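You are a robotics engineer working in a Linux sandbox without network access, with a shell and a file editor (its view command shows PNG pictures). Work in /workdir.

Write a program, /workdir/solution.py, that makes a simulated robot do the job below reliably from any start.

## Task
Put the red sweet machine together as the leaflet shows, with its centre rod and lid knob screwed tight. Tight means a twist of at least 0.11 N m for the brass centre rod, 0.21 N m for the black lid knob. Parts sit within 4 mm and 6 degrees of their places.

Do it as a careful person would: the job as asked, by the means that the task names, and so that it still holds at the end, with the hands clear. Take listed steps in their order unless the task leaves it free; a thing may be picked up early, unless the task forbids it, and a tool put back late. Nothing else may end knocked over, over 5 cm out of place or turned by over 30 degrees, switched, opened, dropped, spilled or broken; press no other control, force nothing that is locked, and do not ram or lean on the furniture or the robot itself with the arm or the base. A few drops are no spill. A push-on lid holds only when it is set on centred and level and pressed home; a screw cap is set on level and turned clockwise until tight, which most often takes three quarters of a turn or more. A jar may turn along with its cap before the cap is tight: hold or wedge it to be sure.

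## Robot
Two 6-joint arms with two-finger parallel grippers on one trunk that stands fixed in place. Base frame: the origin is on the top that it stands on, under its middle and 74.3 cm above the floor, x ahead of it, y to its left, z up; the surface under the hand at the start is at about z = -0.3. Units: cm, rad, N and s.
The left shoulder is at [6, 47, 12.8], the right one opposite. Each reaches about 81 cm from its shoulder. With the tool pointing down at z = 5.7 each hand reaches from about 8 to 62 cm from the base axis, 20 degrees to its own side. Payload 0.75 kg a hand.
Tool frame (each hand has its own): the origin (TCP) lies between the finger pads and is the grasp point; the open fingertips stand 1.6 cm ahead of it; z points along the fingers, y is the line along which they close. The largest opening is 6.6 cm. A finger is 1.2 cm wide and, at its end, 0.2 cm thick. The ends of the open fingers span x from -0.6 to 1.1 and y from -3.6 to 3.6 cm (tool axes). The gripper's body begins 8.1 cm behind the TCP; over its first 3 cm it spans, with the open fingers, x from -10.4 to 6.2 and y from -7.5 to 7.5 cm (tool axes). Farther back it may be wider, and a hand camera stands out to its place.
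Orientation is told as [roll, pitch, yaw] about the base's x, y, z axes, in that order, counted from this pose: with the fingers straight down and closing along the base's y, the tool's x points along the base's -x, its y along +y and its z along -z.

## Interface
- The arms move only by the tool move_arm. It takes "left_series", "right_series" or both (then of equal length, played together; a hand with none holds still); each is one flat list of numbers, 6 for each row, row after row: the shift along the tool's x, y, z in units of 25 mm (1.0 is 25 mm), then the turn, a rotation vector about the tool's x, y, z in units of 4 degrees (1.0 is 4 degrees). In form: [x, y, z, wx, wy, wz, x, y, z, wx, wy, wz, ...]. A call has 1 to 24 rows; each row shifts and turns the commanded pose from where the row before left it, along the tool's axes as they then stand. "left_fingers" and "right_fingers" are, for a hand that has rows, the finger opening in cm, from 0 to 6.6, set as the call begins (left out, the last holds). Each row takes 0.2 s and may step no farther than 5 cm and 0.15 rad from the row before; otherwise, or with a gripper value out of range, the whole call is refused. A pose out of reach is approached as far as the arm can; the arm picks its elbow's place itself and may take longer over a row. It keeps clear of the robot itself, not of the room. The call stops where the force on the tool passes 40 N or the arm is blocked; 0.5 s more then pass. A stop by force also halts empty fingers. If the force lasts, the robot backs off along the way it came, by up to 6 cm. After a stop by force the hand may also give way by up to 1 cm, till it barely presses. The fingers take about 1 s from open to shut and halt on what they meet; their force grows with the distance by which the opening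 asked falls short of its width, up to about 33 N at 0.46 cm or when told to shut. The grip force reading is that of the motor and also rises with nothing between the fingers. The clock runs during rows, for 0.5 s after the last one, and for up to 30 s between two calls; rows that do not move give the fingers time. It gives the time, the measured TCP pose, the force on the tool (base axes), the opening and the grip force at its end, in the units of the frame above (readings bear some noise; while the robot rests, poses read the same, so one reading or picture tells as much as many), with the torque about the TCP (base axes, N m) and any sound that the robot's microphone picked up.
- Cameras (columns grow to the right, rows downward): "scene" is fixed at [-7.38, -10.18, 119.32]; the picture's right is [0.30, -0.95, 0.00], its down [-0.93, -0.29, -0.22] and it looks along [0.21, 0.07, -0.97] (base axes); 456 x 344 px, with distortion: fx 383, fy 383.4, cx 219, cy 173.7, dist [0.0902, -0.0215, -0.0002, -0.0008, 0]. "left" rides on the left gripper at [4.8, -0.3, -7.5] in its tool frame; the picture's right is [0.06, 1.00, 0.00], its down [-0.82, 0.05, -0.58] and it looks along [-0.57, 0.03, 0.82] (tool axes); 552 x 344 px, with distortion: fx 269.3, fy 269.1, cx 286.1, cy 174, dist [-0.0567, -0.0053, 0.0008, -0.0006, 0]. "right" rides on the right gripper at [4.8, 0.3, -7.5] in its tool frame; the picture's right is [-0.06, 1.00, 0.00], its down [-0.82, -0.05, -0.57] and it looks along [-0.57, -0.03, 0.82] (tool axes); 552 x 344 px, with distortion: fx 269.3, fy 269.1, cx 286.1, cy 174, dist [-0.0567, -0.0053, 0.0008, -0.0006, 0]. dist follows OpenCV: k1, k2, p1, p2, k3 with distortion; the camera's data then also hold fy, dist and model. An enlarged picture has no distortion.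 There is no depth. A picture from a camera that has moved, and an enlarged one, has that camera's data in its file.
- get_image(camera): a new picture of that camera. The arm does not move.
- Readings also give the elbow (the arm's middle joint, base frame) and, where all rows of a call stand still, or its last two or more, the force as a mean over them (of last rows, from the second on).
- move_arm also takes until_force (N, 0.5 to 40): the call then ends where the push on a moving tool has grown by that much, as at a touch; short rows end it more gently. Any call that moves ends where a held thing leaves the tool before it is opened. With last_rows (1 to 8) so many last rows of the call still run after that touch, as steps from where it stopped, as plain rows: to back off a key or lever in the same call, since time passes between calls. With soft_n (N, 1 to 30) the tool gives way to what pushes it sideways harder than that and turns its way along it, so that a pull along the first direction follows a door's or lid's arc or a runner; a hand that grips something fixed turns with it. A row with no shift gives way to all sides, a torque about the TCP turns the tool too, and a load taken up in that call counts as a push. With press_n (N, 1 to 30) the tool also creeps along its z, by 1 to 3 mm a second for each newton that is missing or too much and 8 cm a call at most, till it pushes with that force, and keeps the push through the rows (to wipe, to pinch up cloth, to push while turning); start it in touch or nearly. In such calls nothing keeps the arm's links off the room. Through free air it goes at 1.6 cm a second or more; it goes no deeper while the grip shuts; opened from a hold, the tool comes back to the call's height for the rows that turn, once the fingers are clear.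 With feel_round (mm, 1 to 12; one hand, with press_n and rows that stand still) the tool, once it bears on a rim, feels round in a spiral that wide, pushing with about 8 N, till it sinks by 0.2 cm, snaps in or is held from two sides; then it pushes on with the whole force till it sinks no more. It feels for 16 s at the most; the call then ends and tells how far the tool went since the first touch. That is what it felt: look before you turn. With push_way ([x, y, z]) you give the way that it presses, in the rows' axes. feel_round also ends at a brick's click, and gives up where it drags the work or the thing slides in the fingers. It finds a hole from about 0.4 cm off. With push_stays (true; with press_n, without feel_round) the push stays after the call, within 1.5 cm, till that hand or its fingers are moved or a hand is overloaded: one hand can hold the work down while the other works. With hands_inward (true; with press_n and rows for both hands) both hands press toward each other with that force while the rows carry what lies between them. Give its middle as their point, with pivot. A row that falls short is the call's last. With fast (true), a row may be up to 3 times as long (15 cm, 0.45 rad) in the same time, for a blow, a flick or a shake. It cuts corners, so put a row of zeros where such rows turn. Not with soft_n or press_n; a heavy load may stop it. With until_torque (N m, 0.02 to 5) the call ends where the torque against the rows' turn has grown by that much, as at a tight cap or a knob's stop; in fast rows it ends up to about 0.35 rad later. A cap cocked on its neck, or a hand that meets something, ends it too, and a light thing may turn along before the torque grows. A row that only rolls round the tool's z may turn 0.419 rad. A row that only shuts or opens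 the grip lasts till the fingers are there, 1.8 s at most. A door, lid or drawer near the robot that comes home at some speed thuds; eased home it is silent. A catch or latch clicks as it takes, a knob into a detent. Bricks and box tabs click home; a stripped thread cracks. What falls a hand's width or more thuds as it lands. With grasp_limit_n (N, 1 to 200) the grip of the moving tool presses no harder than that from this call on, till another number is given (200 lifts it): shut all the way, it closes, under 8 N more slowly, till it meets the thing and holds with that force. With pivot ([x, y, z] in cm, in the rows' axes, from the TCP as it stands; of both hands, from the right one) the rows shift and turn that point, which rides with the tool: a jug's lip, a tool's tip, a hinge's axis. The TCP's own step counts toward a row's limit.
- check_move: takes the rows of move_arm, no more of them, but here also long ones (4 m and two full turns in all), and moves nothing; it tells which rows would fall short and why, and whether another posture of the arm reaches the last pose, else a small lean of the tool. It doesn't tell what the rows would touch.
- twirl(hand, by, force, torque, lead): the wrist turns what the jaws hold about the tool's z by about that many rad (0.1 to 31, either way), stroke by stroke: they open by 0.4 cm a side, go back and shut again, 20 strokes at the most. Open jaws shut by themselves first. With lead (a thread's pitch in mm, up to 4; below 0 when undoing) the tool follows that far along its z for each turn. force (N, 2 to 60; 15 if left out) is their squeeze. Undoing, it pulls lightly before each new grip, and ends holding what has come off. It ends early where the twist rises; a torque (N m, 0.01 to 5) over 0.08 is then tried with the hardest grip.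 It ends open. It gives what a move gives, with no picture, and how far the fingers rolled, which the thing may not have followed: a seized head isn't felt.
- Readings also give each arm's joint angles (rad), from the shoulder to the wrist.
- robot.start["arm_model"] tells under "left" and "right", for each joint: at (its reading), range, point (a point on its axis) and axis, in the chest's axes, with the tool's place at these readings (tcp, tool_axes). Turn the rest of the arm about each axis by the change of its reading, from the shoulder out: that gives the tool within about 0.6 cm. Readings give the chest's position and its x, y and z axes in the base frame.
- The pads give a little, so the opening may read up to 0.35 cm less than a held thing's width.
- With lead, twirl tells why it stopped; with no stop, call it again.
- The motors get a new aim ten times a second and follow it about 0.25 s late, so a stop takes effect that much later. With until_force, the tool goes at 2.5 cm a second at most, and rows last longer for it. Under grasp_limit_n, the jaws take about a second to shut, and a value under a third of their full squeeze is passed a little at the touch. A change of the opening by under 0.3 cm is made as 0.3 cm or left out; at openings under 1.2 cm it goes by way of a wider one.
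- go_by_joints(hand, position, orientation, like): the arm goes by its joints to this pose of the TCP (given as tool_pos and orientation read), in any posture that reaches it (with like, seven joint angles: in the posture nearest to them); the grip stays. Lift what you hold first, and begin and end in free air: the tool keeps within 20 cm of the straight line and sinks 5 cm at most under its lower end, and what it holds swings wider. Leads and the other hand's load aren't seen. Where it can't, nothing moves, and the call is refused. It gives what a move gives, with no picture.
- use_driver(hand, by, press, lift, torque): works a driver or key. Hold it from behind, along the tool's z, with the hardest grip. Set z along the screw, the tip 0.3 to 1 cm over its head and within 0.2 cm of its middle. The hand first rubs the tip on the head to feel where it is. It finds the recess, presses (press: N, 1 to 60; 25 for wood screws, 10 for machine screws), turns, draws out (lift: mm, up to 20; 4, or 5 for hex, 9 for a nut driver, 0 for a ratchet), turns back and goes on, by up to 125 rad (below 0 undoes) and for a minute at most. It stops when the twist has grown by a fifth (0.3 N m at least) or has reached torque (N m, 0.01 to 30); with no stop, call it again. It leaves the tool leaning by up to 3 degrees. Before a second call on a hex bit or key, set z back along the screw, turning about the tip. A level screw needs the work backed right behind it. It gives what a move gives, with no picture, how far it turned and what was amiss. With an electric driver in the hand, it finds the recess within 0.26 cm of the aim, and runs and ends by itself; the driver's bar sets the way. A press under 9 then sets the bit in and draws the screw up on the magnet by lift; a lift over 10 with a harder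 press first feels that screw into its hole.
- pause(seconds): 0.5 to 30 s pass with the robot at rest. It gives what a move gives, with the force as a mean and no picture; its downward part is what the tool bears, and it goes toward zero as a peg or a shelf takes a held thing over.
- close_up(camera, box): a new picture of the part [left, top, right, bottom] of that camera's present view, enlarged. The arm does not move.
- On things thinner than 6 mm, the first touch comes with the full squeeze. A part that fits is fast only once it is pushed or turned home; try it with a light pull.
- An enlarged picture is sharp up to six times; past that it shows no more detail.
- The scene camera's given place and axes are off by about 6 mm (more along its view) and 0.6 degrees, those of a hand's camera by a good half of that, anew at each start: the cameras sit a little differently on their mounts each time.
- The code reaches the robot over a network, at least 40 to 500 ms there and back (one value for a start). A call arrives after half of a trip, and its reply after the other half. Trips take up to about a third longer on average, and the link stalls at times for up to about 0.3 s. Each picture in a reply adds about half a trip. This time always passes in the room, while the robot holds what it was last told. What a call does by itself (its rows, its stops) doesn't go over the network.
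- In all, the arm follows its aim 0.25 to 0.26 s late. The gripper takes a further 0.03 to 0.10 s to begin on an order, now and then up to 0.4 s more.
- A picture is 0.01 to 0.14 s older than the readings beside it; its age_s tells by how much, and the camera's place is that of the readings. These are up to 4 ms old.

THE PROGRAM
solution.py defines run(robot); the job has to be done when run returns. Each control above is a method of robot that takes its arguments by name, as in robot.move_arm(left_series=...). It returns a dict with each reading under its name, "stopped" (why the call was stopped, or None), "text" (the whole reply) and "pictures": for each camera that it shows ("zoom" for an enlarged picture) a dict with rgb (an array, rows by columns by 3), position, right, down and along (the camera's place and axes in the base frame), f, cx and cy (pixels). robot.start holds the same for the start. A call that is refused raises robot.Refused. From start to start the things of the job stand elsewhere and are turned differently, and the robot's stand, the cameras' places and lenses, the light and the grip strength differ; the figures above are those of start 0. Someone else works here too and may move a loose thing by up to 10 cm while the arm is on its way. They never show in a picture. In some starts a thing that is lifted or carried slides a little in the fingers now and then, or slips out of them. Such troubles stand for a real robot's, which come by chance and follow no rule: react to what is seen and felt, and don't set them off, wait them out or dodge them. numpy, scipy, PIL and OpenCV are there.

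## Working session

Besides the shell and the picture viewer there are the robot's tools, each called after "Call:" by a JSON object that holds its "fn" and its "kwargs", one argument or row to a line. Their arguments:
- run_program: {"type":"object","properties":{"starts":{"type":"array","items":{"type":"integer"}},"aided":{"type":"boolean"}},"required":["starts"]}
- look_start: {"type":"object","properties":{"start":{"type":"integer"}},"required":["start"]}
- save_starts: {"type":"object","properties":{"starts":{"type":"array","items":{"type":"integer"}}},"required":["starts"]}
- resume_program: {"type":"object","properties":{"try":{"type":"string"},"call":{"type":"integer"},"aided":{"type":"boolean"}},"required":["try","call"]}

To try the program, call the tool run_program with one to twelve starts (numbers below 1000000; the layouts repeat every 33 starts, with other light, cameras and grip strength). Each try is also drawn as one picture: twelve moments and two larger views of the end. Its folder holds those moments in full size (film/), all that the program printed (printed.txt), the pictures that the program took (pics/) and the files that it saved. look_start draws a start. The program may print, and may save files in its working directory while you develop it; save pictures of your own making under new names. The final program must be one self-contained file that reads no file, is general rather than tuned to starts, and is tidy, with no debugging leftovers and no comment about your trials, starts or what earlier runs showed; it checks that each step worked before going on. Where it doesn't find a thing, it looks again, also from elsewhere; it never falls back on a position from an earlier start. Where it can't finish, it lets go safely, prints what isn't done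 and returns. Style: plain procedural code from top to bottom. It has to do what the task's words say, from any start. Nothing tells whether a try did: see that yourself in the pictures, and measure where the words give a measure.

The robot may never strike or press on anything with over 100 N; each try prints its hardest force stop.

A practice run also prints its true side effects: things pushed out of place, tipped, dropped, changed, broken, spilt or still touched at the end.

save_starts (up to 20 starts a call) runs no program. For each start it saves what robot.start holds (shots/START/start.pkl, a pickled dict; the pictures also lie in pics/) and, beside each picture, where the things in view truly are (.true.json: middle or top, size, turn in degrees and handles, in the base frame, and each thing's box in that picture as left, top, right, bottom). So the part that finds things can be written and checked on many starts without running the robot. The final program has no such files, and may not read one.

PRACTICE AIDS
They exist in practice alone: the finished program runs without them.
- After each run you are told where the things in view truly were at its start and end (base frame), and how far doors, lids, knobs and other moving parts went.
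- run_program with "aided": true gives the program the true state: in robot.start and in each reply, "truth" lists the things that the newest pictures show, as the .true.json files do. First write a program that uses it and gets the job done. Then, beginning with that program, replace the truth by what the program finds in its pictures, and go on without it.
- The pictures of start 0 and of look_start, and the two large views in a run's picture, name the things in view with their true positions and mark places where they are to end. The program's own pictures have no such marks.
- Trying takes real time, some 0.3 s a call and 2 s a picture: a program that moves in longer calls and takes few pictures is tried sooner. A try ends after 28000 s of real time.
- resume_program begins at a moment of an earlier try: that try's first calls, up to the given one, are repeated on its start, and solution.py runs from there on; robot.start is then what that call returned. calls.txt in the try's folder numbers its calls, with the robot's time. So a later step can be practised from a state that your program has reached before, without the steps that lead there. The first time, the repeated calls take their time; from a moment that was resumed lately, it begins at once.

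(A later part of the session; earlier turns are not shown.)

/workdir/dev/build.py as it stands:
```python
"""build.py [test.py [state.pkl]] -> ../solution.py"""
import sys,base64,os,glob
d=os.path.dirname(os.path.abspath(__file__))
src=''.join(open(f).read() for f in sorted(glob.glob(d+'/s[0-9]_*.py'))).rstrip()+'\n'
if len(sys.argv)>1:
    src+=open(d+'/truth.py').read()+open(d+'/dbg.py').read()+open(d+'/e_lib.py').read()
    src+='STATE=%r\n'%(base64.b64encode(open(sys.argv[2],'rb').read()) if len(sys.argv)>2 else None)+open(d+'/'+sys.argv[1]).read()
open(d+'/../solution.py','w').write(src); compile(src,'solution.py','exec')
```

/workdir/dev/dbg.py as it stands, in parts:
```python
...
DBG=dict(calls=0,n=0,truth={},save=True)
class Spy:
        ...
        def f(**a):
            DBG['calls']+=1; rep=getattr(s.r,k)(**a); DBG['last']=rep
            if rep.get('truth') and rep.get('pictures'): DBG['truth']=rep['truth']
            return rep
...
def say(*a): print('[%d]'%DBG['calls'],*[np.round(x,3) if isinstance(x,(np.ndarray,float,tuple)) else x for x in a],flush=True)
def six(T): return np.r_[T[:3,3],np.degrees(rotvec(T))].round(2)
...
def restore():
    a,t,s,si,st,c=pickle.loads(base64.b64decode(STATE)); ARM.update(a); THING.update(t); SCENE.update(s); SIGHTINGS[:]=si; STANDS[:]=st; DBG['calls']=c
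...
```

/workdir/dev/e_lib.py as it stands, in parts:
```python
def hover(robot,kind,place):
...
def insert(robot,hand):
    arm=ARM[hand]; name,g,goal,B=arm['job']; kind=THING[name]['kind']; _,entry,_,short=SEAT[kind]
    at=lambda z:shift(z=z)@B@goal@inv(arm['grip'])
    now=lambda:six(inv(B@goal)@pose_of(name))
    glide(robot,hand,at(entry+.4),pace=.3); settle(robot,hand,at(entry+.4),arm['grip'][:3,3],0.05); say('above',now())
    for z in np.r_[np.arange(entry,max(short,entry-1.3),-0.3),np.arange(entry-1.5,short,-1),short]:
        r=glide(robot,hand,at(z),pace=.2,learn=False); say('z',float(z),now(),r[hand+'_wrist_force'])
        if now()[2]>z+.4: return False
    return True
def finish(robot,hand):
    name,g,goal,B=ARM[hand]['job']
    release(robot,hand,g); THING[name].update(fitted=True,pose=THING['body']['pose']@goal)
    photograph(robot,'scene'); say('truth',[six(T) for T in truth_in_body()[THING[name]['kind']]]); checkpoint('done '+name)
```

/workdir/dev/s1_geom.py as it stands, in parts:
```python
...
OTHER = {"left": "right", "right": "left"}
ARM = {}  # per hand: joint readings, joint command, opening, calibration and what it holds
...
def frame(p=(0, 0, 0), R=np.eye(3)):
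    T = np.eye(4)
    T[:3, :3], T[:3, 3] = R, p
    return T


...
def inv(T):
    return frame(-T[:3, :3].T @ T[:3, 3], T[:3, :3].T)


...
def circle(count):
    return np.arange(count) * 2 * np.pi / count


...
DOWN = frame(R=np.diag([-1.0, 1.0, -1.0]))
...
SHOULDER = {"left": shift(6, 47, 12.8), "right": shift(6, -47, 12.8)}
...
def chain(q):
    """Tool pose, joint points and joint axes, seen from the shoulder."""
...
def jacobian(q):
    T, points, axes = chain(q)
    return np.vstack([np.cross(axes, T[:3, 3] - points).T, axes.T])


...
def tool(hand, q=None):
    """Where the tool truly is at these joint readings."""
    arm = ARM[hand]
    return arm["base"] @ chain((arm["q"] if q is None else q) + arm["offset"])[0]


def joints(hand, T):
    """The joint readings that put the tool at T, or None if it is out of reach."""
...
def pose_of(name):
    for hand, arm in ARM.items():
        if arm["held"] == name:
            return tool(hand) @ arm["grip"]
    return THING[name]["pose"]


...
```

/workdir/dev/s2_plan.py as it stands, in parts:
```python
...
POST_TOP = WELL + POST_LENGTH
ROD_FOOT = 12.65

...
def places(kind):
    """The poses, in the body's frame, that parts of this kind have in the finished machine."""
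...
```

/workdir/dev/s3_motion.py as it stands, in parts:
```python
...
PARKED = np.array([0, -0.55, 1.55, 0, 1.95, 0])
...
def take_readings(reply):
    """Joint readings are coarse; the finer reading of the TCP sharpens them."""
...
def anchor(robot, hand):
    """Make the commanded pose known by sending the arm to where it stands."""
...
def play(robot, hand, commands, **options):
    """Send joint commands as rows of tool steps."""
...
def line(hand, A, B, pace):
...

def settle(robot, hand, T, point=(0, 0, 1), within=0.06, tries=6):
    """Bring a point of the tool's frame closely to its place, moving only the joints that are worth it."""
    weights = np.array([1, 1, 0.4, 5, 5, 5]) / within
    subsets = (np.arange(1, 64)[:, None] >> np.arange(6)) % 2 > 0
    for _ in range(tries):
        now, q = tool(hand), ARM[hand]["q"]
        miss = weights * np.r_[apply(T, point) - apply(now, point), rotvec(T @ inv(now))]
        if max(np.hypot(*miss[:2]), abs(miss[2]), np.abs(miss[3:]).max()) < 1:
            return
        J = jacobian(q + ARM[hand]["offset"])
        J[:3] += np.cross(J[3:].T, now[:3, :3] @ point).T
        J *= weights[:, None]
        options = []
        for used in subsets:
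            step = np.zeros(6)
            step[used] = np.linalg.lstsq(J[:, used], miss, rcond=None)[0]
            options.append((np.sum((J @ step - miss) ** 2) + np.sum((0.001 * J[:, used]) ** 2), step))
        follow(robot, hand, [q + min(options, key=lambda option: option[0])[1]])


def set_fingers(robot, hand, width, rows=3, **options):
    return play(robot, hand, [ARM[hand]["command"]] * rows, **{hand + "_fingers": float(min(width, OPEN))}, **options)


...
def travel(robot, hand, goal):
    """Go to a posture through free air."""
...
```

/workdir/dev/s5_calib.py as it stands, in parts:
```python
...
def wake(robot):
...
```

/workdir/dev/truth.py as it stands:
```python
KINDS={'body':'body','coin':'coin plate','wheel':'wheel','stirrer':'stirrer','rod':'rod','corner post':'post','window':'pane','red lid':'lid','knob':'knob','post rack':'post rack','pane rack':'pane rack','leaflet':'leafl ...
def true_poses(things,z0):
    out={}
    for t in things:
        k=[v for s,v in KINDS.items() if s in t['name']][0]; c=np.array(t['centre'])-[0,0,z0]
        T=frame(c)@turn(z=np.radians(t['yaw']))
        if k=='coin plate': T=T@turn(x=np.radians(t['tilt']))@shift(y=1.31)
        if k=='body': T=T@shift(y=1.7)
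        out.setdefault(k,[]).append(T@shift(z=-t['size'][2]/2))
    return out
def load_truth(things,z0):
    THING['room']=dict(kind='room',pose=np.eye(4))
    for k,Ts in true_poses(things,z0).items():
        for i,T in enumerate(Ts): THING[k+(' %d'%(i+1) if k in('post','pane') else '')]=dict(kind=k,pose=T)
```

Call:
{"fn": "resume_program", "kwargs": {
  "try": "014_start7",
  "call": 170,
  "aided": true
}}

```text
start 7: the program ran to its end; ended at 452 s after 94 calls; force stops 0; side effects: vendor rod is still touched; picture: runs/015_start7/film.png
truly, at the start (base frame, cm): red sweet machine body middle [23.4, -8.4, 6.6], turned -87.0 degrees; grooved corner post middle [36.9, -29.7, 6.7], turned -92.0 degrees; grooved corner post middle [43.6, -29.9, 6.7], turned -92.0 degrees; grooved corner post middle [36.8, -36.7, 6.7], turned -92.0 degrees; grooved corner post middle [43.5, -36.9, 6.7], turned -92.0 degrees; yellow-edged window pane middle [17.3, 22.7, 5.8], turned -104.0 degrees; yellow-edged window pane middle [22.1, 21.5, 5.8], turned -104.0 degrees; yellow-edged window pane middle [27.4, 20.3, 5.8], turned -104.0 degrees; yellow-edged window pane middle [32.3, 19.1, 5.8], turned -104.0 degrees; coin plate middle [36.9, -7.0, 1.2], turned -84.0 degrees; white dispensing wheel middle [30.8, 7.1, 0.9], turned -90.0 degrees; blue stirrer middle [44.1, 6.8, 0.4], turned -161.0 degrees; square red lid middle [24.5, -49.9, 1.1], turned 76.0 degrees; brass centre rod middle [32.2, -23.2, 5.7], turned -60.0 degrees; black lid knob middle [3.6, -16.7, 0.6], turned -143.0 degrees; holed post rack middle [36.3, -33.2, 0.7], turned -92.0 degrees
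truly, at the end (base frame, cm): red sweet machine body middle [23.4, -8.4, 6.6], turned -87.0 degrees; grooved corner post middle [36.9, -29.7, 6.7], turned -92.0 degrees; grooved corner post middle [43.6, -29.9, 6.7], turned -92.0 degrees; grooved corner post middle [36.8, -36.7, 6.7], turned -92.0 degrees; grooved corner post middle [43.5, -36.9, 6.7], turned -92.0 degrees; yellow-edged window pane middle [17.3, 22.7, 5.8], turned -104.0 degrees; yellow-edged window pane middle [22.1, 21.5, 5.8], turned -104.0 degrees; yellow-edged window pane middle [27.4, 20.3, 5.8], turned -104.0 degrees; yellow-edged window pane middle [32.3, 19.1, 5.8], turned -104.0 degrees; coin plate middle [17.2, -8.7, 12.1], turned -87.0 degrees; white dispensing wheel middle [25.1, -8.2, 9.6], turned -87.0 degrees; blue stirrer middle [25.1, -8.2, 11.5], turned -86.0 degrees; square red lid middle [24.5, -49.9, 1.1], turned 76.0 degrees; brass centre rod middle [25.1, -8.3, 18.3], turned -89.0 degrees; black lid knob middle [3.6, -16.7, 0.6], turned -143.0 degrees; holed post rack middle [36.3, -33.2, 0.7], turned -92.0 degrees
[170] [ 1.133  0.241  1.345 -0.021  1.528  2.646]
[171] 0  [([-0.3, 13.4], -87.0), ([12.8, 24.7], -88.0)]
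[182] 5.204 0.02/-7 0.01/-8 0.02/-5 0.07/-10 0.04/-7 0.04/-7 [([-0.3, 13.4], -87.0), ([12.7, 24.6], -25.0)]
[193] 10.406 0.07/-9 0.01/-5 0.01/-9 0.04/-7 0.07/-2 0.05/-10 [([-0.3, 13.4], -87.0), ([12.6, 24.5], 36.0)]
[204] 15.614 0.04/-8 0.02/-7 0.05/-5 0.01/-12 0.05/-1 0.03/-5 [([-0.3, 13.4], -87.0), ([12.5, 24.4], 99.0)]
[215] 20.818 0.06/-8 0.04/-2 0.01/-6 0.04/-9 0.03/-11 0.07/-12 [([-0.3, 13.4], -87.0), ([12.4, 24.3], 161.0)]
[238] 26.024 0.02/-7 0.02/-11 0.05/-12 0.04/-8 0.04/-7 0.02/-14 0.02/-12 0.05/-11 -0.01/-9 0.02/-8 0.06/-12 0.06/-11 0.07/-17 0.19/-27 0.23/-36 0.18/-31 0.25/-37 0.31/-37 [([-0.3, 13.4], -87.0), ([12.3, 24.2], -89.0)]
[264] 31.232 0.28/-38 0.31/-41 0.25/-28 0.22/-30 0.27/-35 0.34/-40 0.30/-41 0.25/-35 0.20/-33 0.23/-36 0.32/-39 0.28/-45 0.23/-41 0.20/-31 0.28/-38 0.34/-43 0.31/-48 0.25/-34 0.20/-32 0.25/-33 0.33/-40 [([-0.3, 13.4], -87.0), ([12.3, 24.2], -89.0)]
[264] ['stopped', 'text', 'time', 'left_tool_pos', 'left_orientation', 'left_wrist_force', 'left_wrist_torque', 'left_grip_width', 'left_gripper_force', 'left_joint angles', 'left_elbow', 'right_tool_pos', 'right_orientation', 'right_wrist_force', 'right_wrist_torque', 'right_grip_width', 'right_gripper_force', 'right_joint angles', 'right_elbow', "right joints allow a turn about the tool's z of", 'chest position', 'chest axes', 'truth', 'pictures']
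```

```bash
cd /workdir/dev
python3 - <<'EOF'
s=open('s3_motion.py').read()
s=s.replace("within=0.06, tries=6):","within=0.06, height=0.15, tries=6):").replace("np.array([1, 1, 0.4, 5, 5, 5]) / within","1 / np.array([within, within, height, 0.012, 0.012, 0.008])")
open('s3_motion.py','w').write(s)
s=open('s2_plan.py').read()
s=s.replace("ROD_FOOT = 12.65","ROD_FOOT = 12.6")
open('s2_plan.py','w').write(s)
s=open('e_lib.py').read()
s=s.replace("arm['grip'][:3,3],0.05)","arm['grip'][:3,3],0.03,0.25)")
open('e_lib.py','w').write(s)
EOF
cat > e5.py <<'EOF'
def run(robot):
    robot=Spy(robot); restore(); hand='right'; DBG['calls']=238; take_readings(robot.start)
    arm=ARM[hand]; arm['command']=arm['q']; set_fingers(robot,hand,4,3); anchor(robot,hand); finish(robot,hand)
    for pl in places('post'):
        hand=hover(robot,'post',pl); arm=ARM[hand]; name,g,goal,B=arm['job']; now=lambda:six(inv(B@goal)@pose_of(name))
        if not insert(robot,hand):
            r=take_readings(robot.move_arm(**{hand+'_series':[0]*12},press_n=6,feel_round=3,push_way=(-tool(hand)[2,:3]).tolist()))
            say([l for l in r['text'].split('\n') if not l.startswith(('left_','right_','chest'))],now()); anchor(robot,hand)
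            if now()[2]>1.5: return
        finish(robot,hand)
EOF
python3 build.py e5.py ../runs/014_start7/state_170.pkl
```

```text
(no output)
```

Call:
{"fn": "resume_program", "kwargs": {
  "try": "015_start7",
  "call": 238,
  "aided": true
}}

```text
start 7: the program ran to its end; ended at 624 s after 137 calls; force stops 0; side effects: none; picture: runs/016_start7/film.png
truly, at the start (base frame, cm): red sweet machine body middle [23.4, -8.4, 6.6], turned -87.0 degrees; grooved corner post middle [36.9, -29.7, 6.7], turned -92.0 degrees; grooved corner post middle [43.6, -29.9, 6.7], turned -92.0 degrees; grooved corner post middle [36.8, -36.7, 6.7], turned -92.0 degrees; grooved corner post middle [43.5, -36.9, 6.7], turned -92.0 degrees; yellow-edged window pane middle [17.3, 22.7, 5.8], turned -104.0 degrees; yellow-edged window pane middle [22.1, 21.5, 5.8], turned -104.0 degrees; yellow-edged window pane middle [27.4, 20.3, 5.8], turned -104.0 degrees; yellow-edged window pane middle [32.3, 19.1, 5.8], turned -104.0 degrees; coin plate middle [36.9, -7.0, 1.2], turned -84.0 degrees; white dispensing wheel middle [30.8, 7.1, 0.9], turned -90.0 degrees; blue stirrer middle [44.1, 6.8, 0.4], turned -161.0 degrees; square red lid middle [24.5, -49.9, 1.1], turned 76.0 degrees; brass centre rod middle [32.2, -23.2, 5.7], turned -60.0 degrees; black lid knob middle [3.6, -16.7, 0.6], turned -143.0 degrees; holed post rack middle [36.3, -33.2, 0.7], turned -92.0 degrees
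truly, at the end (base frame, cm): red sweet machine body middle [23.4, -8.4, 6.6], turned -87.0 degrees; grooved corner post middle [30.5, -13.2, 14.8], turned -87.0 degrees; grooved corner post middle [30.0, -2.9, 14.8], turned -88.0 degrees; grooved corner post middle [16.4, 3.8, 0.5], turned -174.0 degrees; grooved corner post middle [20.1, -13.8, 14.8], turned -88.0 degrees; yellow-edged window pane middle [17.3, 22.7, 5.8], turned -104.0 degrees; yellow-edged window pane middle [22.1, 21.5, 5.8], turned -104.0 degrees; yellow-edged window pane middle [27.4, 20.3, 5.8], turned -104.0 degrees; yellow-edged window pane middle [32.3, 19.1, 5.8], turned -104.0 degrees; coin plate middle [19.0, -8.6, 11.8], turned -86.0 degrees; white dispensing wheel middle [25.1, -8.2, 9.6], turned -87.0 degrees; blue stirrer middle [25.2, -8.3, 11.5], turned -87.0 degrees; square red lid middle [24.5, -49.9, 1.1], turned 76.0 degrees; brass centre rod middle [25.1, -8.3, 18.3], turned -89.0 degrees; black lid knob middle [3.6, -16.7, 0.6], turned -143.0 degrees; holed post rack middle [36.7, -33.3, 0.7], turned -91.0 degrees
 , -4.  ]), array([29.51, 16.78,  0.55,  0.  ,  0.  , -4.  ])]
[310] CHECKPOINT done post 2
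[310] PLAN post 3 right 0 0.0
[313] look post 3 0.988 83 [ 0.59 -0.4   0.09 -0.23  0.29 -0.3 ]
[315] look post 3 0.915 172 [-0.1  -0.08 -0.01  0.33 -0.39  0.21]
[318] at [-0.03 -0.01  0.    0.13  0.03  0.05]
[319] shut [-0.   -0.01  0.04  0.09  0.15  0.1 ] 1.54 33.0
[321] grip post 3 0.923 96 [-0.03  0.01  0.06 -0.13  0.55 -0.24] 1.54
[323] grip post 3 0.433 45 [ 0.04 -0.01  0.02 -0.99 -0.65  0.61] 1.54
[324] body 0.962 76 [-0.03 -0.01  0.03 -0.    0.01  0.06]
[324] CHECKPOINT hover post 3
[331] above [ 0.15  0.01  2.06 -0.05  0.07 -0.03]
[332] z 1.9 [-0.09  0.07  2.08  0.01  0.27 -0.01] [-3.8, -12.3, -4.8]
[333] z 1.6 [-0.23  0.07  1.61  0.07  0.4  -0.07] [2.7, 8.0, 7.1]
[334] z 1.3 [-0.24  0.06  1.61  0.09  0.46  0.11] [4.1, 13.1, 5.1]
[335] z 1.0 [-0.3   0.09  1.62  0.26  0.92  0.2 ] [5.3, 13.1, 6.9]
[336] ['time: 570.0', "right joints allow a turn about the tool's z of: [0.175, -5.76]", 'the right tool went since the first touch: [0.06, 0.07, -0.33]'] [-0.75  0.26  1.3   0.89  3.16  1.18]
[340] truth [array([-5.15,  5.18,  8.65,  0.  ,  0.  , -1.  ]), array([-12.55,  -8.05,  -5.65,   0.  ,   0.  , -87.  ])]
[340] CHECKPOINT done post 3
[340] PLAN post 4 right 0 0.0
[343] look post 4 0.839 104 [ 0.62 -0.15  0.02 -0.52 -0.12 -4.03]
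[345] look post 4 0.607 136 [ 0.03  0.13 -0.    0.55 -0.13 -0.09]
[352] at [ 0.01 -0.07 -0.02  0.12 -0.25  0.05]
[353] shut [ 0.01  0.01 -0.02 -0.12 -0.32 -0.15] 1.54 33.0
[355] grip post 4 0.915 97 [ 0.08  0.01 -0.03  0.52  0.77 -0.15] 1.54
[357] grip post 4 0.868 92 [-0.    0.   -0.   -0.05  0.01 -0.31] 1.54
[358] body 0.857 48 [-0.   -0.02 -0.11 -0.03  0.04  0.03]
[358] CHECKPOINT hover post 4
[365] above [ 0.14  0.07  2.24  0.28 -0.43 -0.34]
[366] z 1.9 [-0.12  0.02  2.23  0.29  0.3  -0.23] [1.8, 6.0, 0.9]
[367] z 1.6 [-0.02  0.01  1.69  0.01 -0.01 -0.21] [-0.5, 1.3, 3.9]
[368] z 1.3 [ 0.02 -0.    1.46  0.   -0.03 -0.21] [0.2, 2.8, 3.2]
[369] z 1.0 [ 0.01  0.01  1.04 -0.07  0.08 -0.09] [0.2, 1.9, 4.1]
[370] z 0.7 [-0.02 -0.01  0.86  0.05  0.11  0.06] [0.9, 0.1, 4.4]
[371] z 0.4 [0.   0.02 0.47 0.11 0.02 0.17] [0.5, 1.5, 3.6]
[372] z 0.0 [ 0.05 -0.02  0.13  0.02 -0.17 -0.09] [-0.3, 0.4, 6.4]
[375] truth [array([5.17, 5.14, 8.65, 0.  , 0.  , 0.  ]), array([-5.15,  5.18,  8.65,  0.  ,  0.  , -1.  ]), array([-12.55,  -8.05,  -5.65,   0.  ,   0.  , -87.  ]), array([ 5.22, -5.28,  8.65,  0.  ,  0.  , -1.  ])]
[375] CHECKPOINT done post 4
```

```bash
cd /workdir; grep '^\[' runs/016_start7/printed.txt | grep -v ' at \[\|CHECK' | cut -c1-400 | head -70
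```

```text
[243] truth [array([-0.01,  0.  , 12.55,  0.  ,  0.  , -2.  ])]
[243] PLAN post 1 right 0 0.0
[246] look post 1 0.89 89 [ 0.39 -0.24  0.02 -0.56 -0.08 -0.21]
[248] look post 1 0.799 179 [ 0.   -0.06  0.07  0.65  0.09 -1.04]
[254] shut [ 0.01  0.03  0.    0.04 -0.19  0.07] 1.54 33.0
[256] grip post 1 0.904 94 [-0.05  0.01  0.05  0.02  0.4  -0.55] 1.54
[258] grip post 1 0.874 90 [-0.   -0.    0.    0.06  0.04 -0.08] 1.54
[259] body 0.974 75 [-0.01 -0.03 -0.03  0.01  0.03 -0.02]
[266] above [ 0.13 -0.07  2.23  0.03 -0.42 -0.05]
[267] z 1.9 [ 0.03  0.1   2.07 -0.09  0.17 -0.01] [5.0, 8.1, 3.5]
[268] z 1.6 [-0.03  0.01  1.63  0.1  -0.03 -0.07] [5.4, 7.4, 3.3]
[269] z 1.3 [-0.01  0.08  1.29  0.13  0.03 -0.05] [5.9, 8.9, 4.1]
[270] z 1.0 [-0.02  0.08  1.04  0.15  0.07 -0.03] [5.2, 8.4, 3.3]
[271] z 0.7 [-0.01 -0.    0.76 -0.07  0.13 -0.  ] [3.1, 2.7, 4.6]
[272] z 0.4 [-0.01  0.02  0.55 -0.05 -0.04 -0.17] [-0.1, -0.4, 2.2]
[273] z 0.0 [-0.02  0.01  0.07  0.37  0.12  0.41] [7.7, 10.4, 2.4]
[276] truth [array([5.17, 5.14, 8.65, 0.  , 0.  , 0.  ]), array([22.53, 17.35,  0.55,  0.  ,  0.  , -4.  ]), array([28.96, 10.1 ,  0.55,  0.  ,  0.  , -4.  ]), array([29.51, 16.78,  0.55,  0.  ,  0.  , -4.  ])]
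[276] PLAN post 2 right 0 0.0
[279] look post 2 0.806 100 [ 0.43 -0.38 -0.05 -1.87  0.39 -3.93]
[281] look post 2 0.649 161 [-0.   -0.04  0.09  1.59 -0.24 -0.38]
[288] shut [-0.04 -0.01 -0.01  0.03 -0.13 -0.11] 1.54 32.6
[290] grip post 2 0.895 94 [-0.06  0.01  0.   -0.48  0.24  0.4 ] 1.54
[292] grip post 2 0.846 88 [ 0.01 -0.01 -0.02  0.08 -0.15  0.12] 1.54
[293] body 0.979 93 [-0.04 -0.03 -0.06  0.01 -0.01  0.06]
[300] above [-0.14  0.18  2.33  0.32  0.26 -0.27]
[301] z 1.9 [ 0.11  0.02  1.71 -0.08 -0.4   0.08] [10.3, 19.1, 5.7]
[302] z 1.6 [ 0.09  0.03  1.44 -0.07 -0.29  0.06] [9.1, 19.1, 5.2]
[303] z 1.3 [ 0.09  0.    1.22 -0.05 -0.25  0.08] [9.5, 18.6, 5.5]
[304] z 1.0 [ 0.08  0.01  1.12 -0.03 -0.2   0.08] [8.3, 16.0, 4.2]
[305] z 0.7 [ 0.08 -0.    0.77 -0.02 -0.19  0.09] [8.5, 18.0, 4.6]
[306] z 0.4 [ 0.11  0.02  0.26  0.03 -0.14  0.04] [9.4, 18.3, 5.3]
[307] z 0.0 [0.09 0.06 0.07 0.21 0.17 0.02] [7.1, 13.9, 8.1]
[310] truth [array([5.17, 5.14, 8.65, 0.  , 0.  , 0.  ]), array([-5.15,  5.18,  8.65,  0.  ,  0.  , -1.  ]), array([28.96, 10.1 ,  0.55,  0.  ,  0.  , -4.  ]), array([29.51, 16.78,  0.55,  0.  ,  0.  , -4.  ])]
[310] PLAN post 3 right 0 0.0
[313] look post 3 0.988 83 [ 0.59 -0.4   0.09 -0.23  0.29 -0.3 ]
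[315] look post 3 0.915 172 [-0.1  -0.08 -0.01  0.33 -0.39  0.21]
[319] shut [-0.   -0.01  0.04  0.09  0.15  0.1 ] 1.54 33.0
[321] grip post 3 0.923 96 [-0.03  0.01  0.06 -0.13  0.55 -0.24] 1.54
[323] grip post 3 0.433 45 [ 0.04 -0.01  0.02 -0.99 -0.65  0.61] 1.54
[324] body 0.962 76 [-0.03 -0.01  0.03 -0.    0.01  0.06]
[331] above [ 0.15  0.01  2.06 -0.05  0.07 -0.03]
[332] z 1.9 [-0.09  0.07  2.08  0.01  0.27 -0.01] [-3.8, -12.3, -4.8]
[333] z 1.6 [-0.23  0.07  1.61  0.07  0.4  -0.07] [2.7, 8.0, 7.1]
[334] z 1.3 [-0.24  0.06  1.61  0.09  0.46  0.11] [4.1, 13.1, 5.1]
[335] z 1.0 [-0.3   0.09  1.62  0.26  0.92  0.2 ] [5.3, 13.1, 6.9]
[336] ['time: 570.0', "right joints allow a turn about the tool's z of: [0.175, -5.76]", 'the right tool went since the first touch: [0.06, 0.07, -0.33]'] [-0.75  0.26  1.3   0.89  3.16  1.18]
[340] truth [array([-5.15,  5.18,  8.65,  0.  ,  0.  , -1.  ]), array([-12.55,  -8.05,  -5.65,   0.  ,   0.  , -87.  ])]
[340] PLAN post 4 right 0 0.0
[343] look post 4 0.839 104 [ 0.62 -0.15  0.02 -0.52 -0.12 -4.03]
[345] look post 4 0.607 136 [ 0.03  0.13 -0.    0.55 -0.13 -0.09]
[353] shut [ 0.01  0.01 -0.02 -0.12 -0.32 -0.15] 1.54 33.0
[355] grip post 4 0.915 97 [ 0.08  0.01 -0.03  0.52  0.77 -0.15] 1.54
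[357] grip post 4 0.868 92 [-0.    0.   -0.   -0.05  0.01 -0.31] 1.54
[358] body 0.857 48 [-0.   -0.02 -0.11 -0.03  0.04  0.03]
[365] above [ 0.14  0.07  2.24  0.28 -0.43 -0.34]
[366] z 1.9 [-0.12  0.02  2.23  0.29  0.3  -0.23] [1.8, 6.0, 0.9]
[367] z 1.6 [-0.02  0.01  1.69  0.01 -0.01 -0.21] [-0.5, 1.3, 3.9]
[368] z 1.3 [ 0.02 -0.    1.46  0.   -0.03 -0.21] [0.2, 2.8, 3.2]
[369] z 1.0 [ 0.01  0.01  1.04 -0.07  0.08 -0.09] [0.2, 1.9, 4.1]
[370] z 0.7 [-0.02 -0.01  0.86  0.05  0.11  0.06] [0.9, 0.1, 4.4]
[371] z 0.4 [0.   0.02 0.47 0.11 0.02 0.17] [0.5, 1.5, 3.6]
[372] z 0.0 [ 0.05 -0.02  0.13  0.02 -0.17 -0.09] [-0.3, 0.4, 6.4]
[375] truth [array([5.17, 5.14, 8.65, 0.  , 0.  , 0.  ]), array([-5.15,  5.18,  8.65,  0.  ,  0.  , -1.  ]), array([-12.55,  -8.05,  -5.65,   0.  ,   0.  , -87.  ]), array([ 5.22, -5.28,  8.65,  0.  ,  0.  , -1.  ])]
```

```bash
cd /workdir/dev
cat > e6.py <<'EOF'
def run(robot):
    robot=Spy(robot); wake(robot); rng=np.random.default_rng(0); L=[]
    for h,p in (('right',(25,-20,22)),('right',(28,-2,22)),('left',(30,12,22))):
        travel(robot,OTHER[h],PARKED); arm=ARM[h]
        travel(robot,h,joints(h,frame(p)@DOWN)); way=np.ones(6); band=np.array([10,23,17,10,11,10])/1000
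        for i in range(70):
            flip=rng.random(6)<0.25; way[flip]*=-1
            d=way*np.where(flip,rng.uniform(.4,1.1,6)*band,rng.uniform(0,.004,6)); n=(1,4)[i%2]
            c0,q0=arm['command'],arm['q']; r=play(robot,h,[c0+d*(k+1)/n for k in range(n)])
            L.append((c0,q0,arm['command'],arm['q'],np.r_[r[h+'_wrist_force'],r[h+'_wrist_torque']]))
    np.save('L.npy',np.array(L))
EOF
python3 build.py e6.py
```

```text
(no output)
```

Call:
{"fn": "run_program", "kwargs": {
  "starts": [7]
}}

```text
start 7: the program ran to its end; ended at 248 s after 217 calls; force stops 0; side effects: none; picture: runs/017_start7/film.png
truly, at the start (base frame, cm): red sweet machine body middle [23.4, -8.4, 6.6], turned -87.0 degrees; grooved corner post middle [36.9, -29.7, 6.7], turned -92.0 degrees; grooved corner post middle [43.6, -29.9, 6.7], turned -92.0 degrees; grooved corner post middle [36.8, -36.7, 6.7], turned -92.0 degrees; grooved corner post middle [43.5, -36.9, 6.7], turned -92.0 degrees; yellow-edged window pane middle [17.3, 22.7, 5.8], turned -104.0 degrees; yellow-edged window pane middle [22.1, 21.5, 5.8], turned -104.0 degrees; yellow-edged window pane middle [27.4, 20.3, 5.8], turned -104.0 degrees; yellow-edged window pane middle [32.3, 19.1, 5.8], turned -104.0 degrees; coin plate middle [36.9, -7.0, 1.2], turned -84.0 degrees; white dispensing wheel middle [30.8, 7.1, 0.9], turned -90.0 degrees; blue stirrer middle [44.1, 6.8, 0.4], turned -161.0 degrees; square red lid middle [24.5, -49.9, 1.1], turned 76.0 degrees; brass centre rod middle [32.2, -23.2, 5.7], turned -60.0 degrees; black lid knob middle [3.6, -16.7, 0.6], turned -143.0 degrees; holed post rack middle [36.3, -33.2, 0.7], turned -92.0 degrees
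truly, at the end (base frame, cm): red sweet machine body middle [23.4, -8.4, 6.6], turned -87.0 degrees; grooved corner post middle [36.9, -29.7, 6.7], turned -92.0 degrees; grooved corner post middle [43.6, -29.9, 6.7], turned -92.0 degrees; grooved corner post middle [36.8, -36.7, 6.7], turned -92.0 degrees; grooved corner post middle [43.5, -36.9, 6.7], turned -92.0 degrees; yellow-edged window pane middle [17.3, 22.7, 5.8], turned -104.0 degrees; yellow-edged window pane middle [22.1, 21.5, 5.8], turned -104.0 degrees; yellow-edged window pane middle [27.4, 20.3, 5.8], turned -104.0 degrees; yellow-edged window pane middle [32.3, 19.1, 5.8], turned -104.0 degrees; coin plate middle [36.9, -7.0, 1.2], turned -84.0 degrees; white dispensing wheel middle [30.8, 7.1, 0.9], turned -90.0 degrees; blue stirrer middle [44.1, 6.8, 0.4], turned -161.0 degrees; square red lid middle [24.5, -49.9, 1.1], turned 76.0 degrees; brass centre rod middle [32.2, -23.2, 5.7], turned -60.0 degrees; black lid knob middle [3.6, -16.7, 0.6], turned -143.0 degrees; slotted pane rack middle [24.8, 20.9, 1.0], turned -104.0 degrees
```

```bash
cd /workdir/dev && cat > a.py <<'EOF'
import numpy as np,cv2
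L=np.load('../runs/017_start7/L.npy').reshape(3,70,5,6)
im=np.full((3*300,5*300,3),255,np.uint8)
for p in range(3):
  for j in range(5):
    o=np.array([j*300+150,p*300+150]); cv2.line(im,tuple(o-[140,0]),tuple(o+[140,0]),(200,200,200)); cv2.line(im,tuple(o-[0,140]),tuple(o+[0,140]),(200,200,200))
    c0,q0,c1,q1=L[p,:,:4,j].T*1000; m=np.median(c1-q1) if j in (1,2) else 0
    m=((c1-q1).max()+(c1-q1).min())/2
    for i in range(70): cv2.circle(im,tuple((o+[(c1-q0-m)[i]*7,-(q1-q0)[i]*7]).astype(int)),2,((0,0,255),(255,0,0))[i%2],-1)
    cv2.putText(im,'q%d mid %.0f'%(j+1,m),tuple(o-[140,125]),0,.5,(0,0,0))
cv2.imwrite('../pics/m.png',im)
EOF
python3 a.py
```

```text
(no output)
```

View /workdir/pics/m.png

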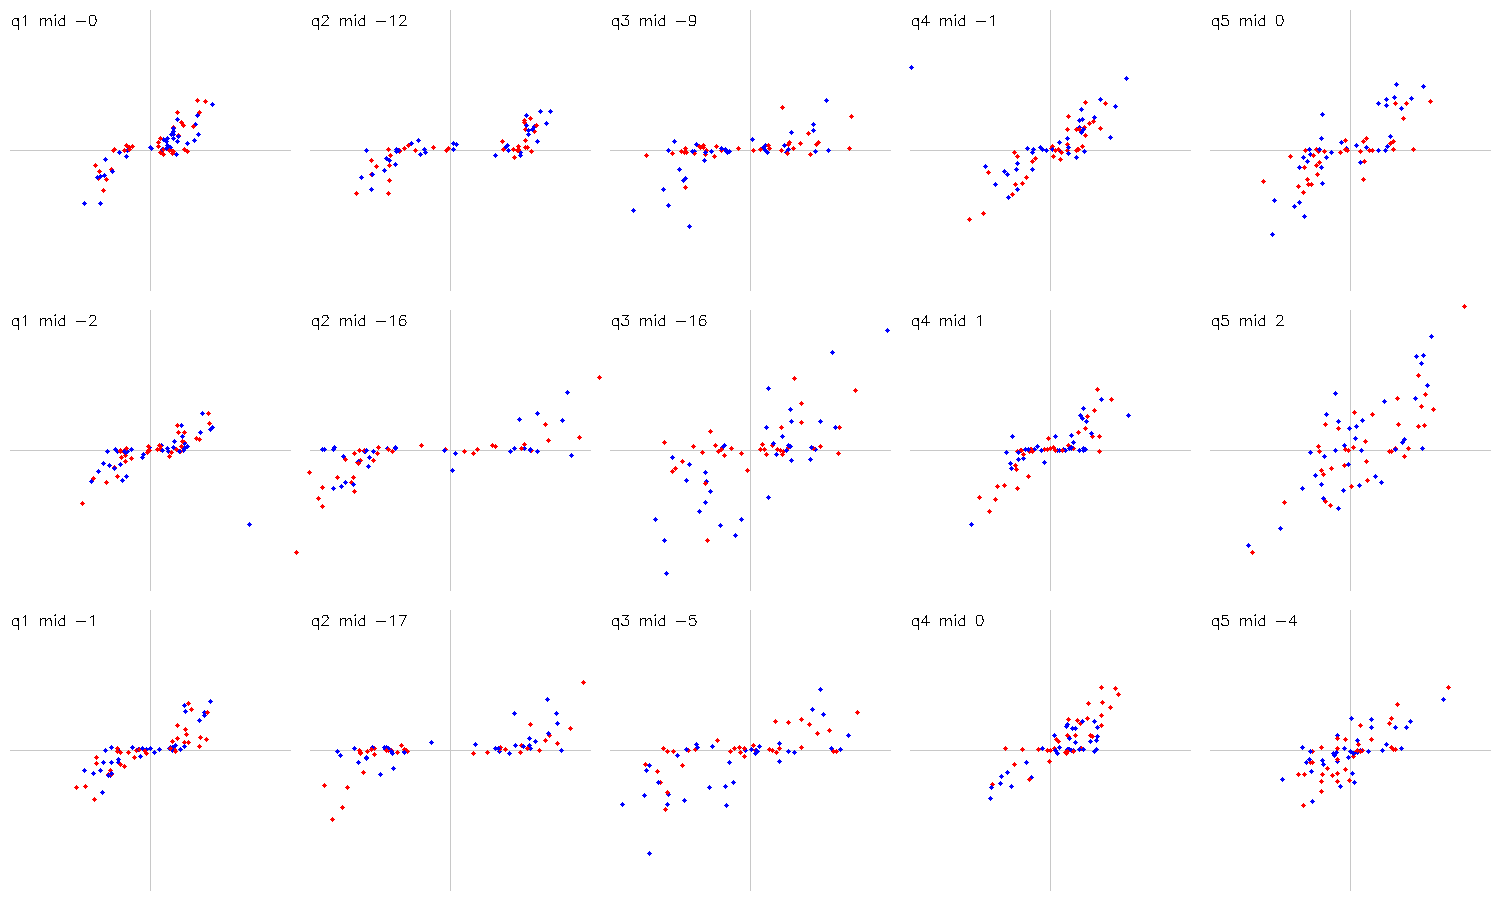

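```bash
cd /workdir/dev && cat > a.py <<'EOF'
exec(open('s1_geom.py').read())
np.set_printoptions(suppress=True,linewidth=200,precision=2)
L=np.load('../runs/017_start7/L.npy').reshape(3,70,5,6)
im=np.full((3*300,5*300,3),255,np.uint8)
for p in range(3):
  tau=np.array([-(jacobian(l[3]).T@(l[4]*[.01,.01,.01,1,1,1])) for l in L[p]]); e=(L[p,:,2]-L[p,:,3])
  k=np.array([np.polyfit(e[:,j],tau[:,j],1) for j in range(6)]); res=(tau-k[:,1])/k[:,0]-e
  print(k[:,0],k[:,1],res.std(0)*1000)
  cart=np.array([jacobian(l[3])@r for l,r in zip(L[p],res)]); print(' cart',cart.std(0)*[10,10,10,1000,1000,1000],'ac',np.array([np.corrcoef(cart[1:,j],cart[:-1,j])[0,1] for j in range(6)]))
  for j in range(5):
    o=np.array([j*300+150,p*300+150]); cv2.line(im,tuple(o-[140,0]),tuple(o+[140,0]),(200,200,200))
    m=L[p,:,3,j].mean()
    for a,col in ((L[p,:,2,j]-e[:,j].mean(),(0,0,255)),(L[p,:,3,j],(255,0,0)),(L[p,:,2,j]+res[:,j]-e[:,j].mean(),(0,160,0))):
        cv2.polylines(im,[(o+np.c_[np.arange(35)*8-140,-(a-L[p,:35,3,j].mean())[:35]*5000]).astype(np.int32)],False,col)
cv2.imwrite('../pics/m.png',im)
EOF
python3 a.py
```

```text
[ 12.15  41.58 189.74  23.32  23.49   0.49] [0.04 0.18 1.81 0.04 0.04 0.  ] [14.76 16.65  6.27  5.22 39.1  43.6 ]
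 cart [ 6.76  7.36  6.32 45.99 30.95 45.5 ] ac [0.37 0.48 0.4  0.5  0.48 0.19]
[ 26.22  10.94  48.77  13.05 138.92   3.29] [ 0.07 -0.05  1.54  0.    0.68 -0.01] [  9.44 120.08  50.91   8.46  13.51   8.44]
 cart [  6.69   8.22  72.82 158.23  77.74  13.92] ac [-0.22  0.13 -0.01  0.04  0.08 -0.19]
[ 29.51  47.21 116.47   5.19  28.85   1.88] [ 0.03  0.44  0.56  0.03  0.21 -0.  ] [ 7.1  18.8  15.79 18.84 45.02 11.21]
 cart [ 7.55  9.64 12.62 61.39 45.25 14.6 ] ac [0.28 0.38 0.23 0.32 0.27 0.05]
```

View /workdir/pics/m.png

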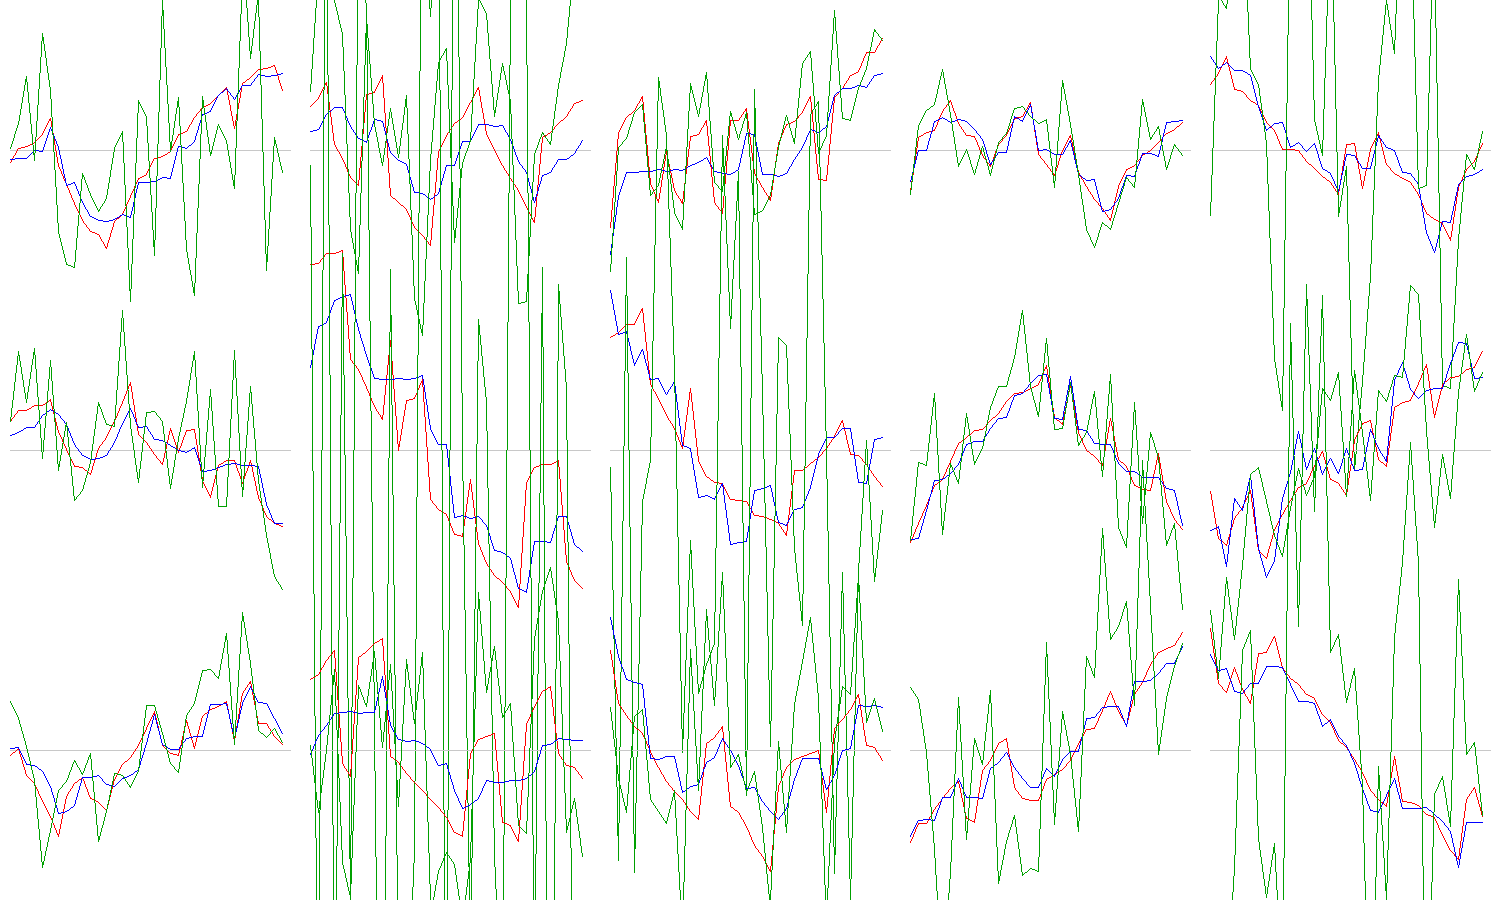

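```bash
cd /workdir/dev && cat > a.py <<'EOF'
exec(open('s1_geom.py').read())
np.set_printoptions(suppress=True,linewidth=200,precision=2)
L=np.load('../runs/017_start7/L.npy').reshape(3,70,5,6)
for p in range(3):
  S=SHOULDER[('right','right','left')[p]]
  P=np.array([(S@chain(l[2])[0])[:3,3] for l in L[p]]); Q=np.array([(S@chain(l[3])[0])[:3,3] for l in L[p]])
  rd=np.array([np.linalg.solve(jacobian(l[2]),np.r_[np.round(x,1)-x,0,0,0]) for l,x in zip(L[p],P)])
  for j in range(5):
    c0,q0,c1,q1=L[p,:,:4,j].T; mv=abs(q1-q0)>.0015; sg=np.sign(q1-q0)
    A=np.c_[sg,sg*0+1,rd[:,j]*1000,(c1-c0)*1000][mv]; y=(q1-c1)[mv]*1000; x=np.linalg.lstsq(A,y,rcond=None)[0]; print(p,j,mv.sum(),x,(y-A@x).std().round(2))
print((L[1,20:40,2]-L[1,20,2])[:,1:5].T*1000); print((L[1,20:40,3]-L[1,20,2])[:,1:5].T*1000)
EOF
python3 a.py
```

```text
0 0 34 [-1.5   0.89  0.16 -0.1 ] 1.34
0 1 27 [-7.25 10.98 -0.1  -0.01] 1.37
0 2 17 [-4.8   9.27  0.67  0.02] 3.15
0 3 40 [-0.6   0.66 -7.87 -0.18] 1.97
0 4 39 [ 0.95  0.46 -0.25 -0.43] 2.67
1 0 26 [-2.4   1.19  0.01 -0.12] 1.61
1 1 27 [-9.01 16.01 -0.36 -0.52] 2.73
1 2 36 [ 0.04 14.87 -0.01 -0.14] 5.39
1 3 32 [-0.13 -0.96  9.81 -0.24] 2.32
1 4 51 [ 2.66 -2.38  0.28 -0.3 ] 3.75
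2 0 33 [-2.45  1.22 -0.34  0.  ] 1.7
2 1 18 [-9.31 16.53 -0.02  0.05] 2.64
2 2 32 [-3.01  4.88 -0.71 -0.29] 4.45
2 3 40 [-0.32 -0.35  2.47 -0.23] 1.7
2 4 38 [ 1.23  3.91  0.39 -0.49] 2.53
[[  0.   -12.79 -16.73 -19.15 -20.67 -22.4  -25.66  -0.57   2.48   2.96   3.05   3.79 -16.43 -20.2  -21.78 -22.8  -26.76  -5.48 -25.36 -27.53]
 [  0.    -0.81  -3.22   9.81   9.85  11.21  12.48  14.14  16.65  19.78  12.93  12.75  11.01   8.59   6.59   3.24  12.63  14.77   6.72  24.31]
 [  0.    -9.47 -13.1  -14.38 -16.18  -6.73 -14.86 -16.31 -20.1  -21.01 -21.09 -13.64 -23.4  -26.88 -28.87 -29.75 -31.59 -32.08 -32.71 -32.89]
 [  0.    -7.85  -9.28   2.43   3.51   3.85   7.4   11.16   0.49   7.02   8.55   8.8   10.1   10.49  13.77  17.09  19.27   9.55   7.02  14.2 ]]
[[ 12.19  12.47  10.62   5.66   5.22   4.08  -1.91  -2.76   7.56   7.45   7.37  12.57  12.49   6.99   5.43   5.3    1.38   1.65   0.16  -2.16]
 [ 21.3   13.83  13.37  16.59  16.88  20.91  27.6   30.87  30.88  32.77  32.78  21.95  21.76  30.48  30.98  13.34  21.83  20.44  20.46  37.47]
 [  0.53 -10.13 -10.22 -12.86 -13.13 -13.11 -16.83 -18.6  -18.55 -19.71 -19.67 -19.77 -22.   -22.28 -29.3  -28.77 -28.9  -29.22 -31.96 -31.84]
 [ -4.69  -8.38 -10.98   5.24   8.82   3.32   1.6    3.17   3.6    3.56   8.63  12.68  12.52   5.54   5.8   19.19  22.3    8.71   1.42  10.63]]
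```

```bash
cd /workdir/dev && cat > e6.py <<'EOF'
def run(robot):
    robot=Spy(robot); wake(robot); h='right'; arm=ARM[h]
    travel(robot,h,joints(h,frame((28,-2,22))@DOWN))
    def go(rows,n,**k):
        o=[]
        for i in range(n):
            q=arm['q']; r=take_readings(robot.move_arm(right_series=rows,**k)); o.append('%.1f(%s)'%(r[h+'_wrist_force'][1],' '.join('%d'%round(v) for v in (arm['q']-q)[[0,1,2,4]]*1000)))
        say(rows[:6],len(rows)//6,' '.join(o))
    go([0]*6,10); go([0,0,1e-4,0,0,0],10); go([0,0,0,0,0,.01],10); go([0,0,0,0,0,.5],10); go([0,0,.004,0,0,0],12); go([0,0,.02,0,0,0],12); go([0,0,.005,0,0,0]*4,12)
EOF
python3 build.py e6.py
```

```text
(no output)
```

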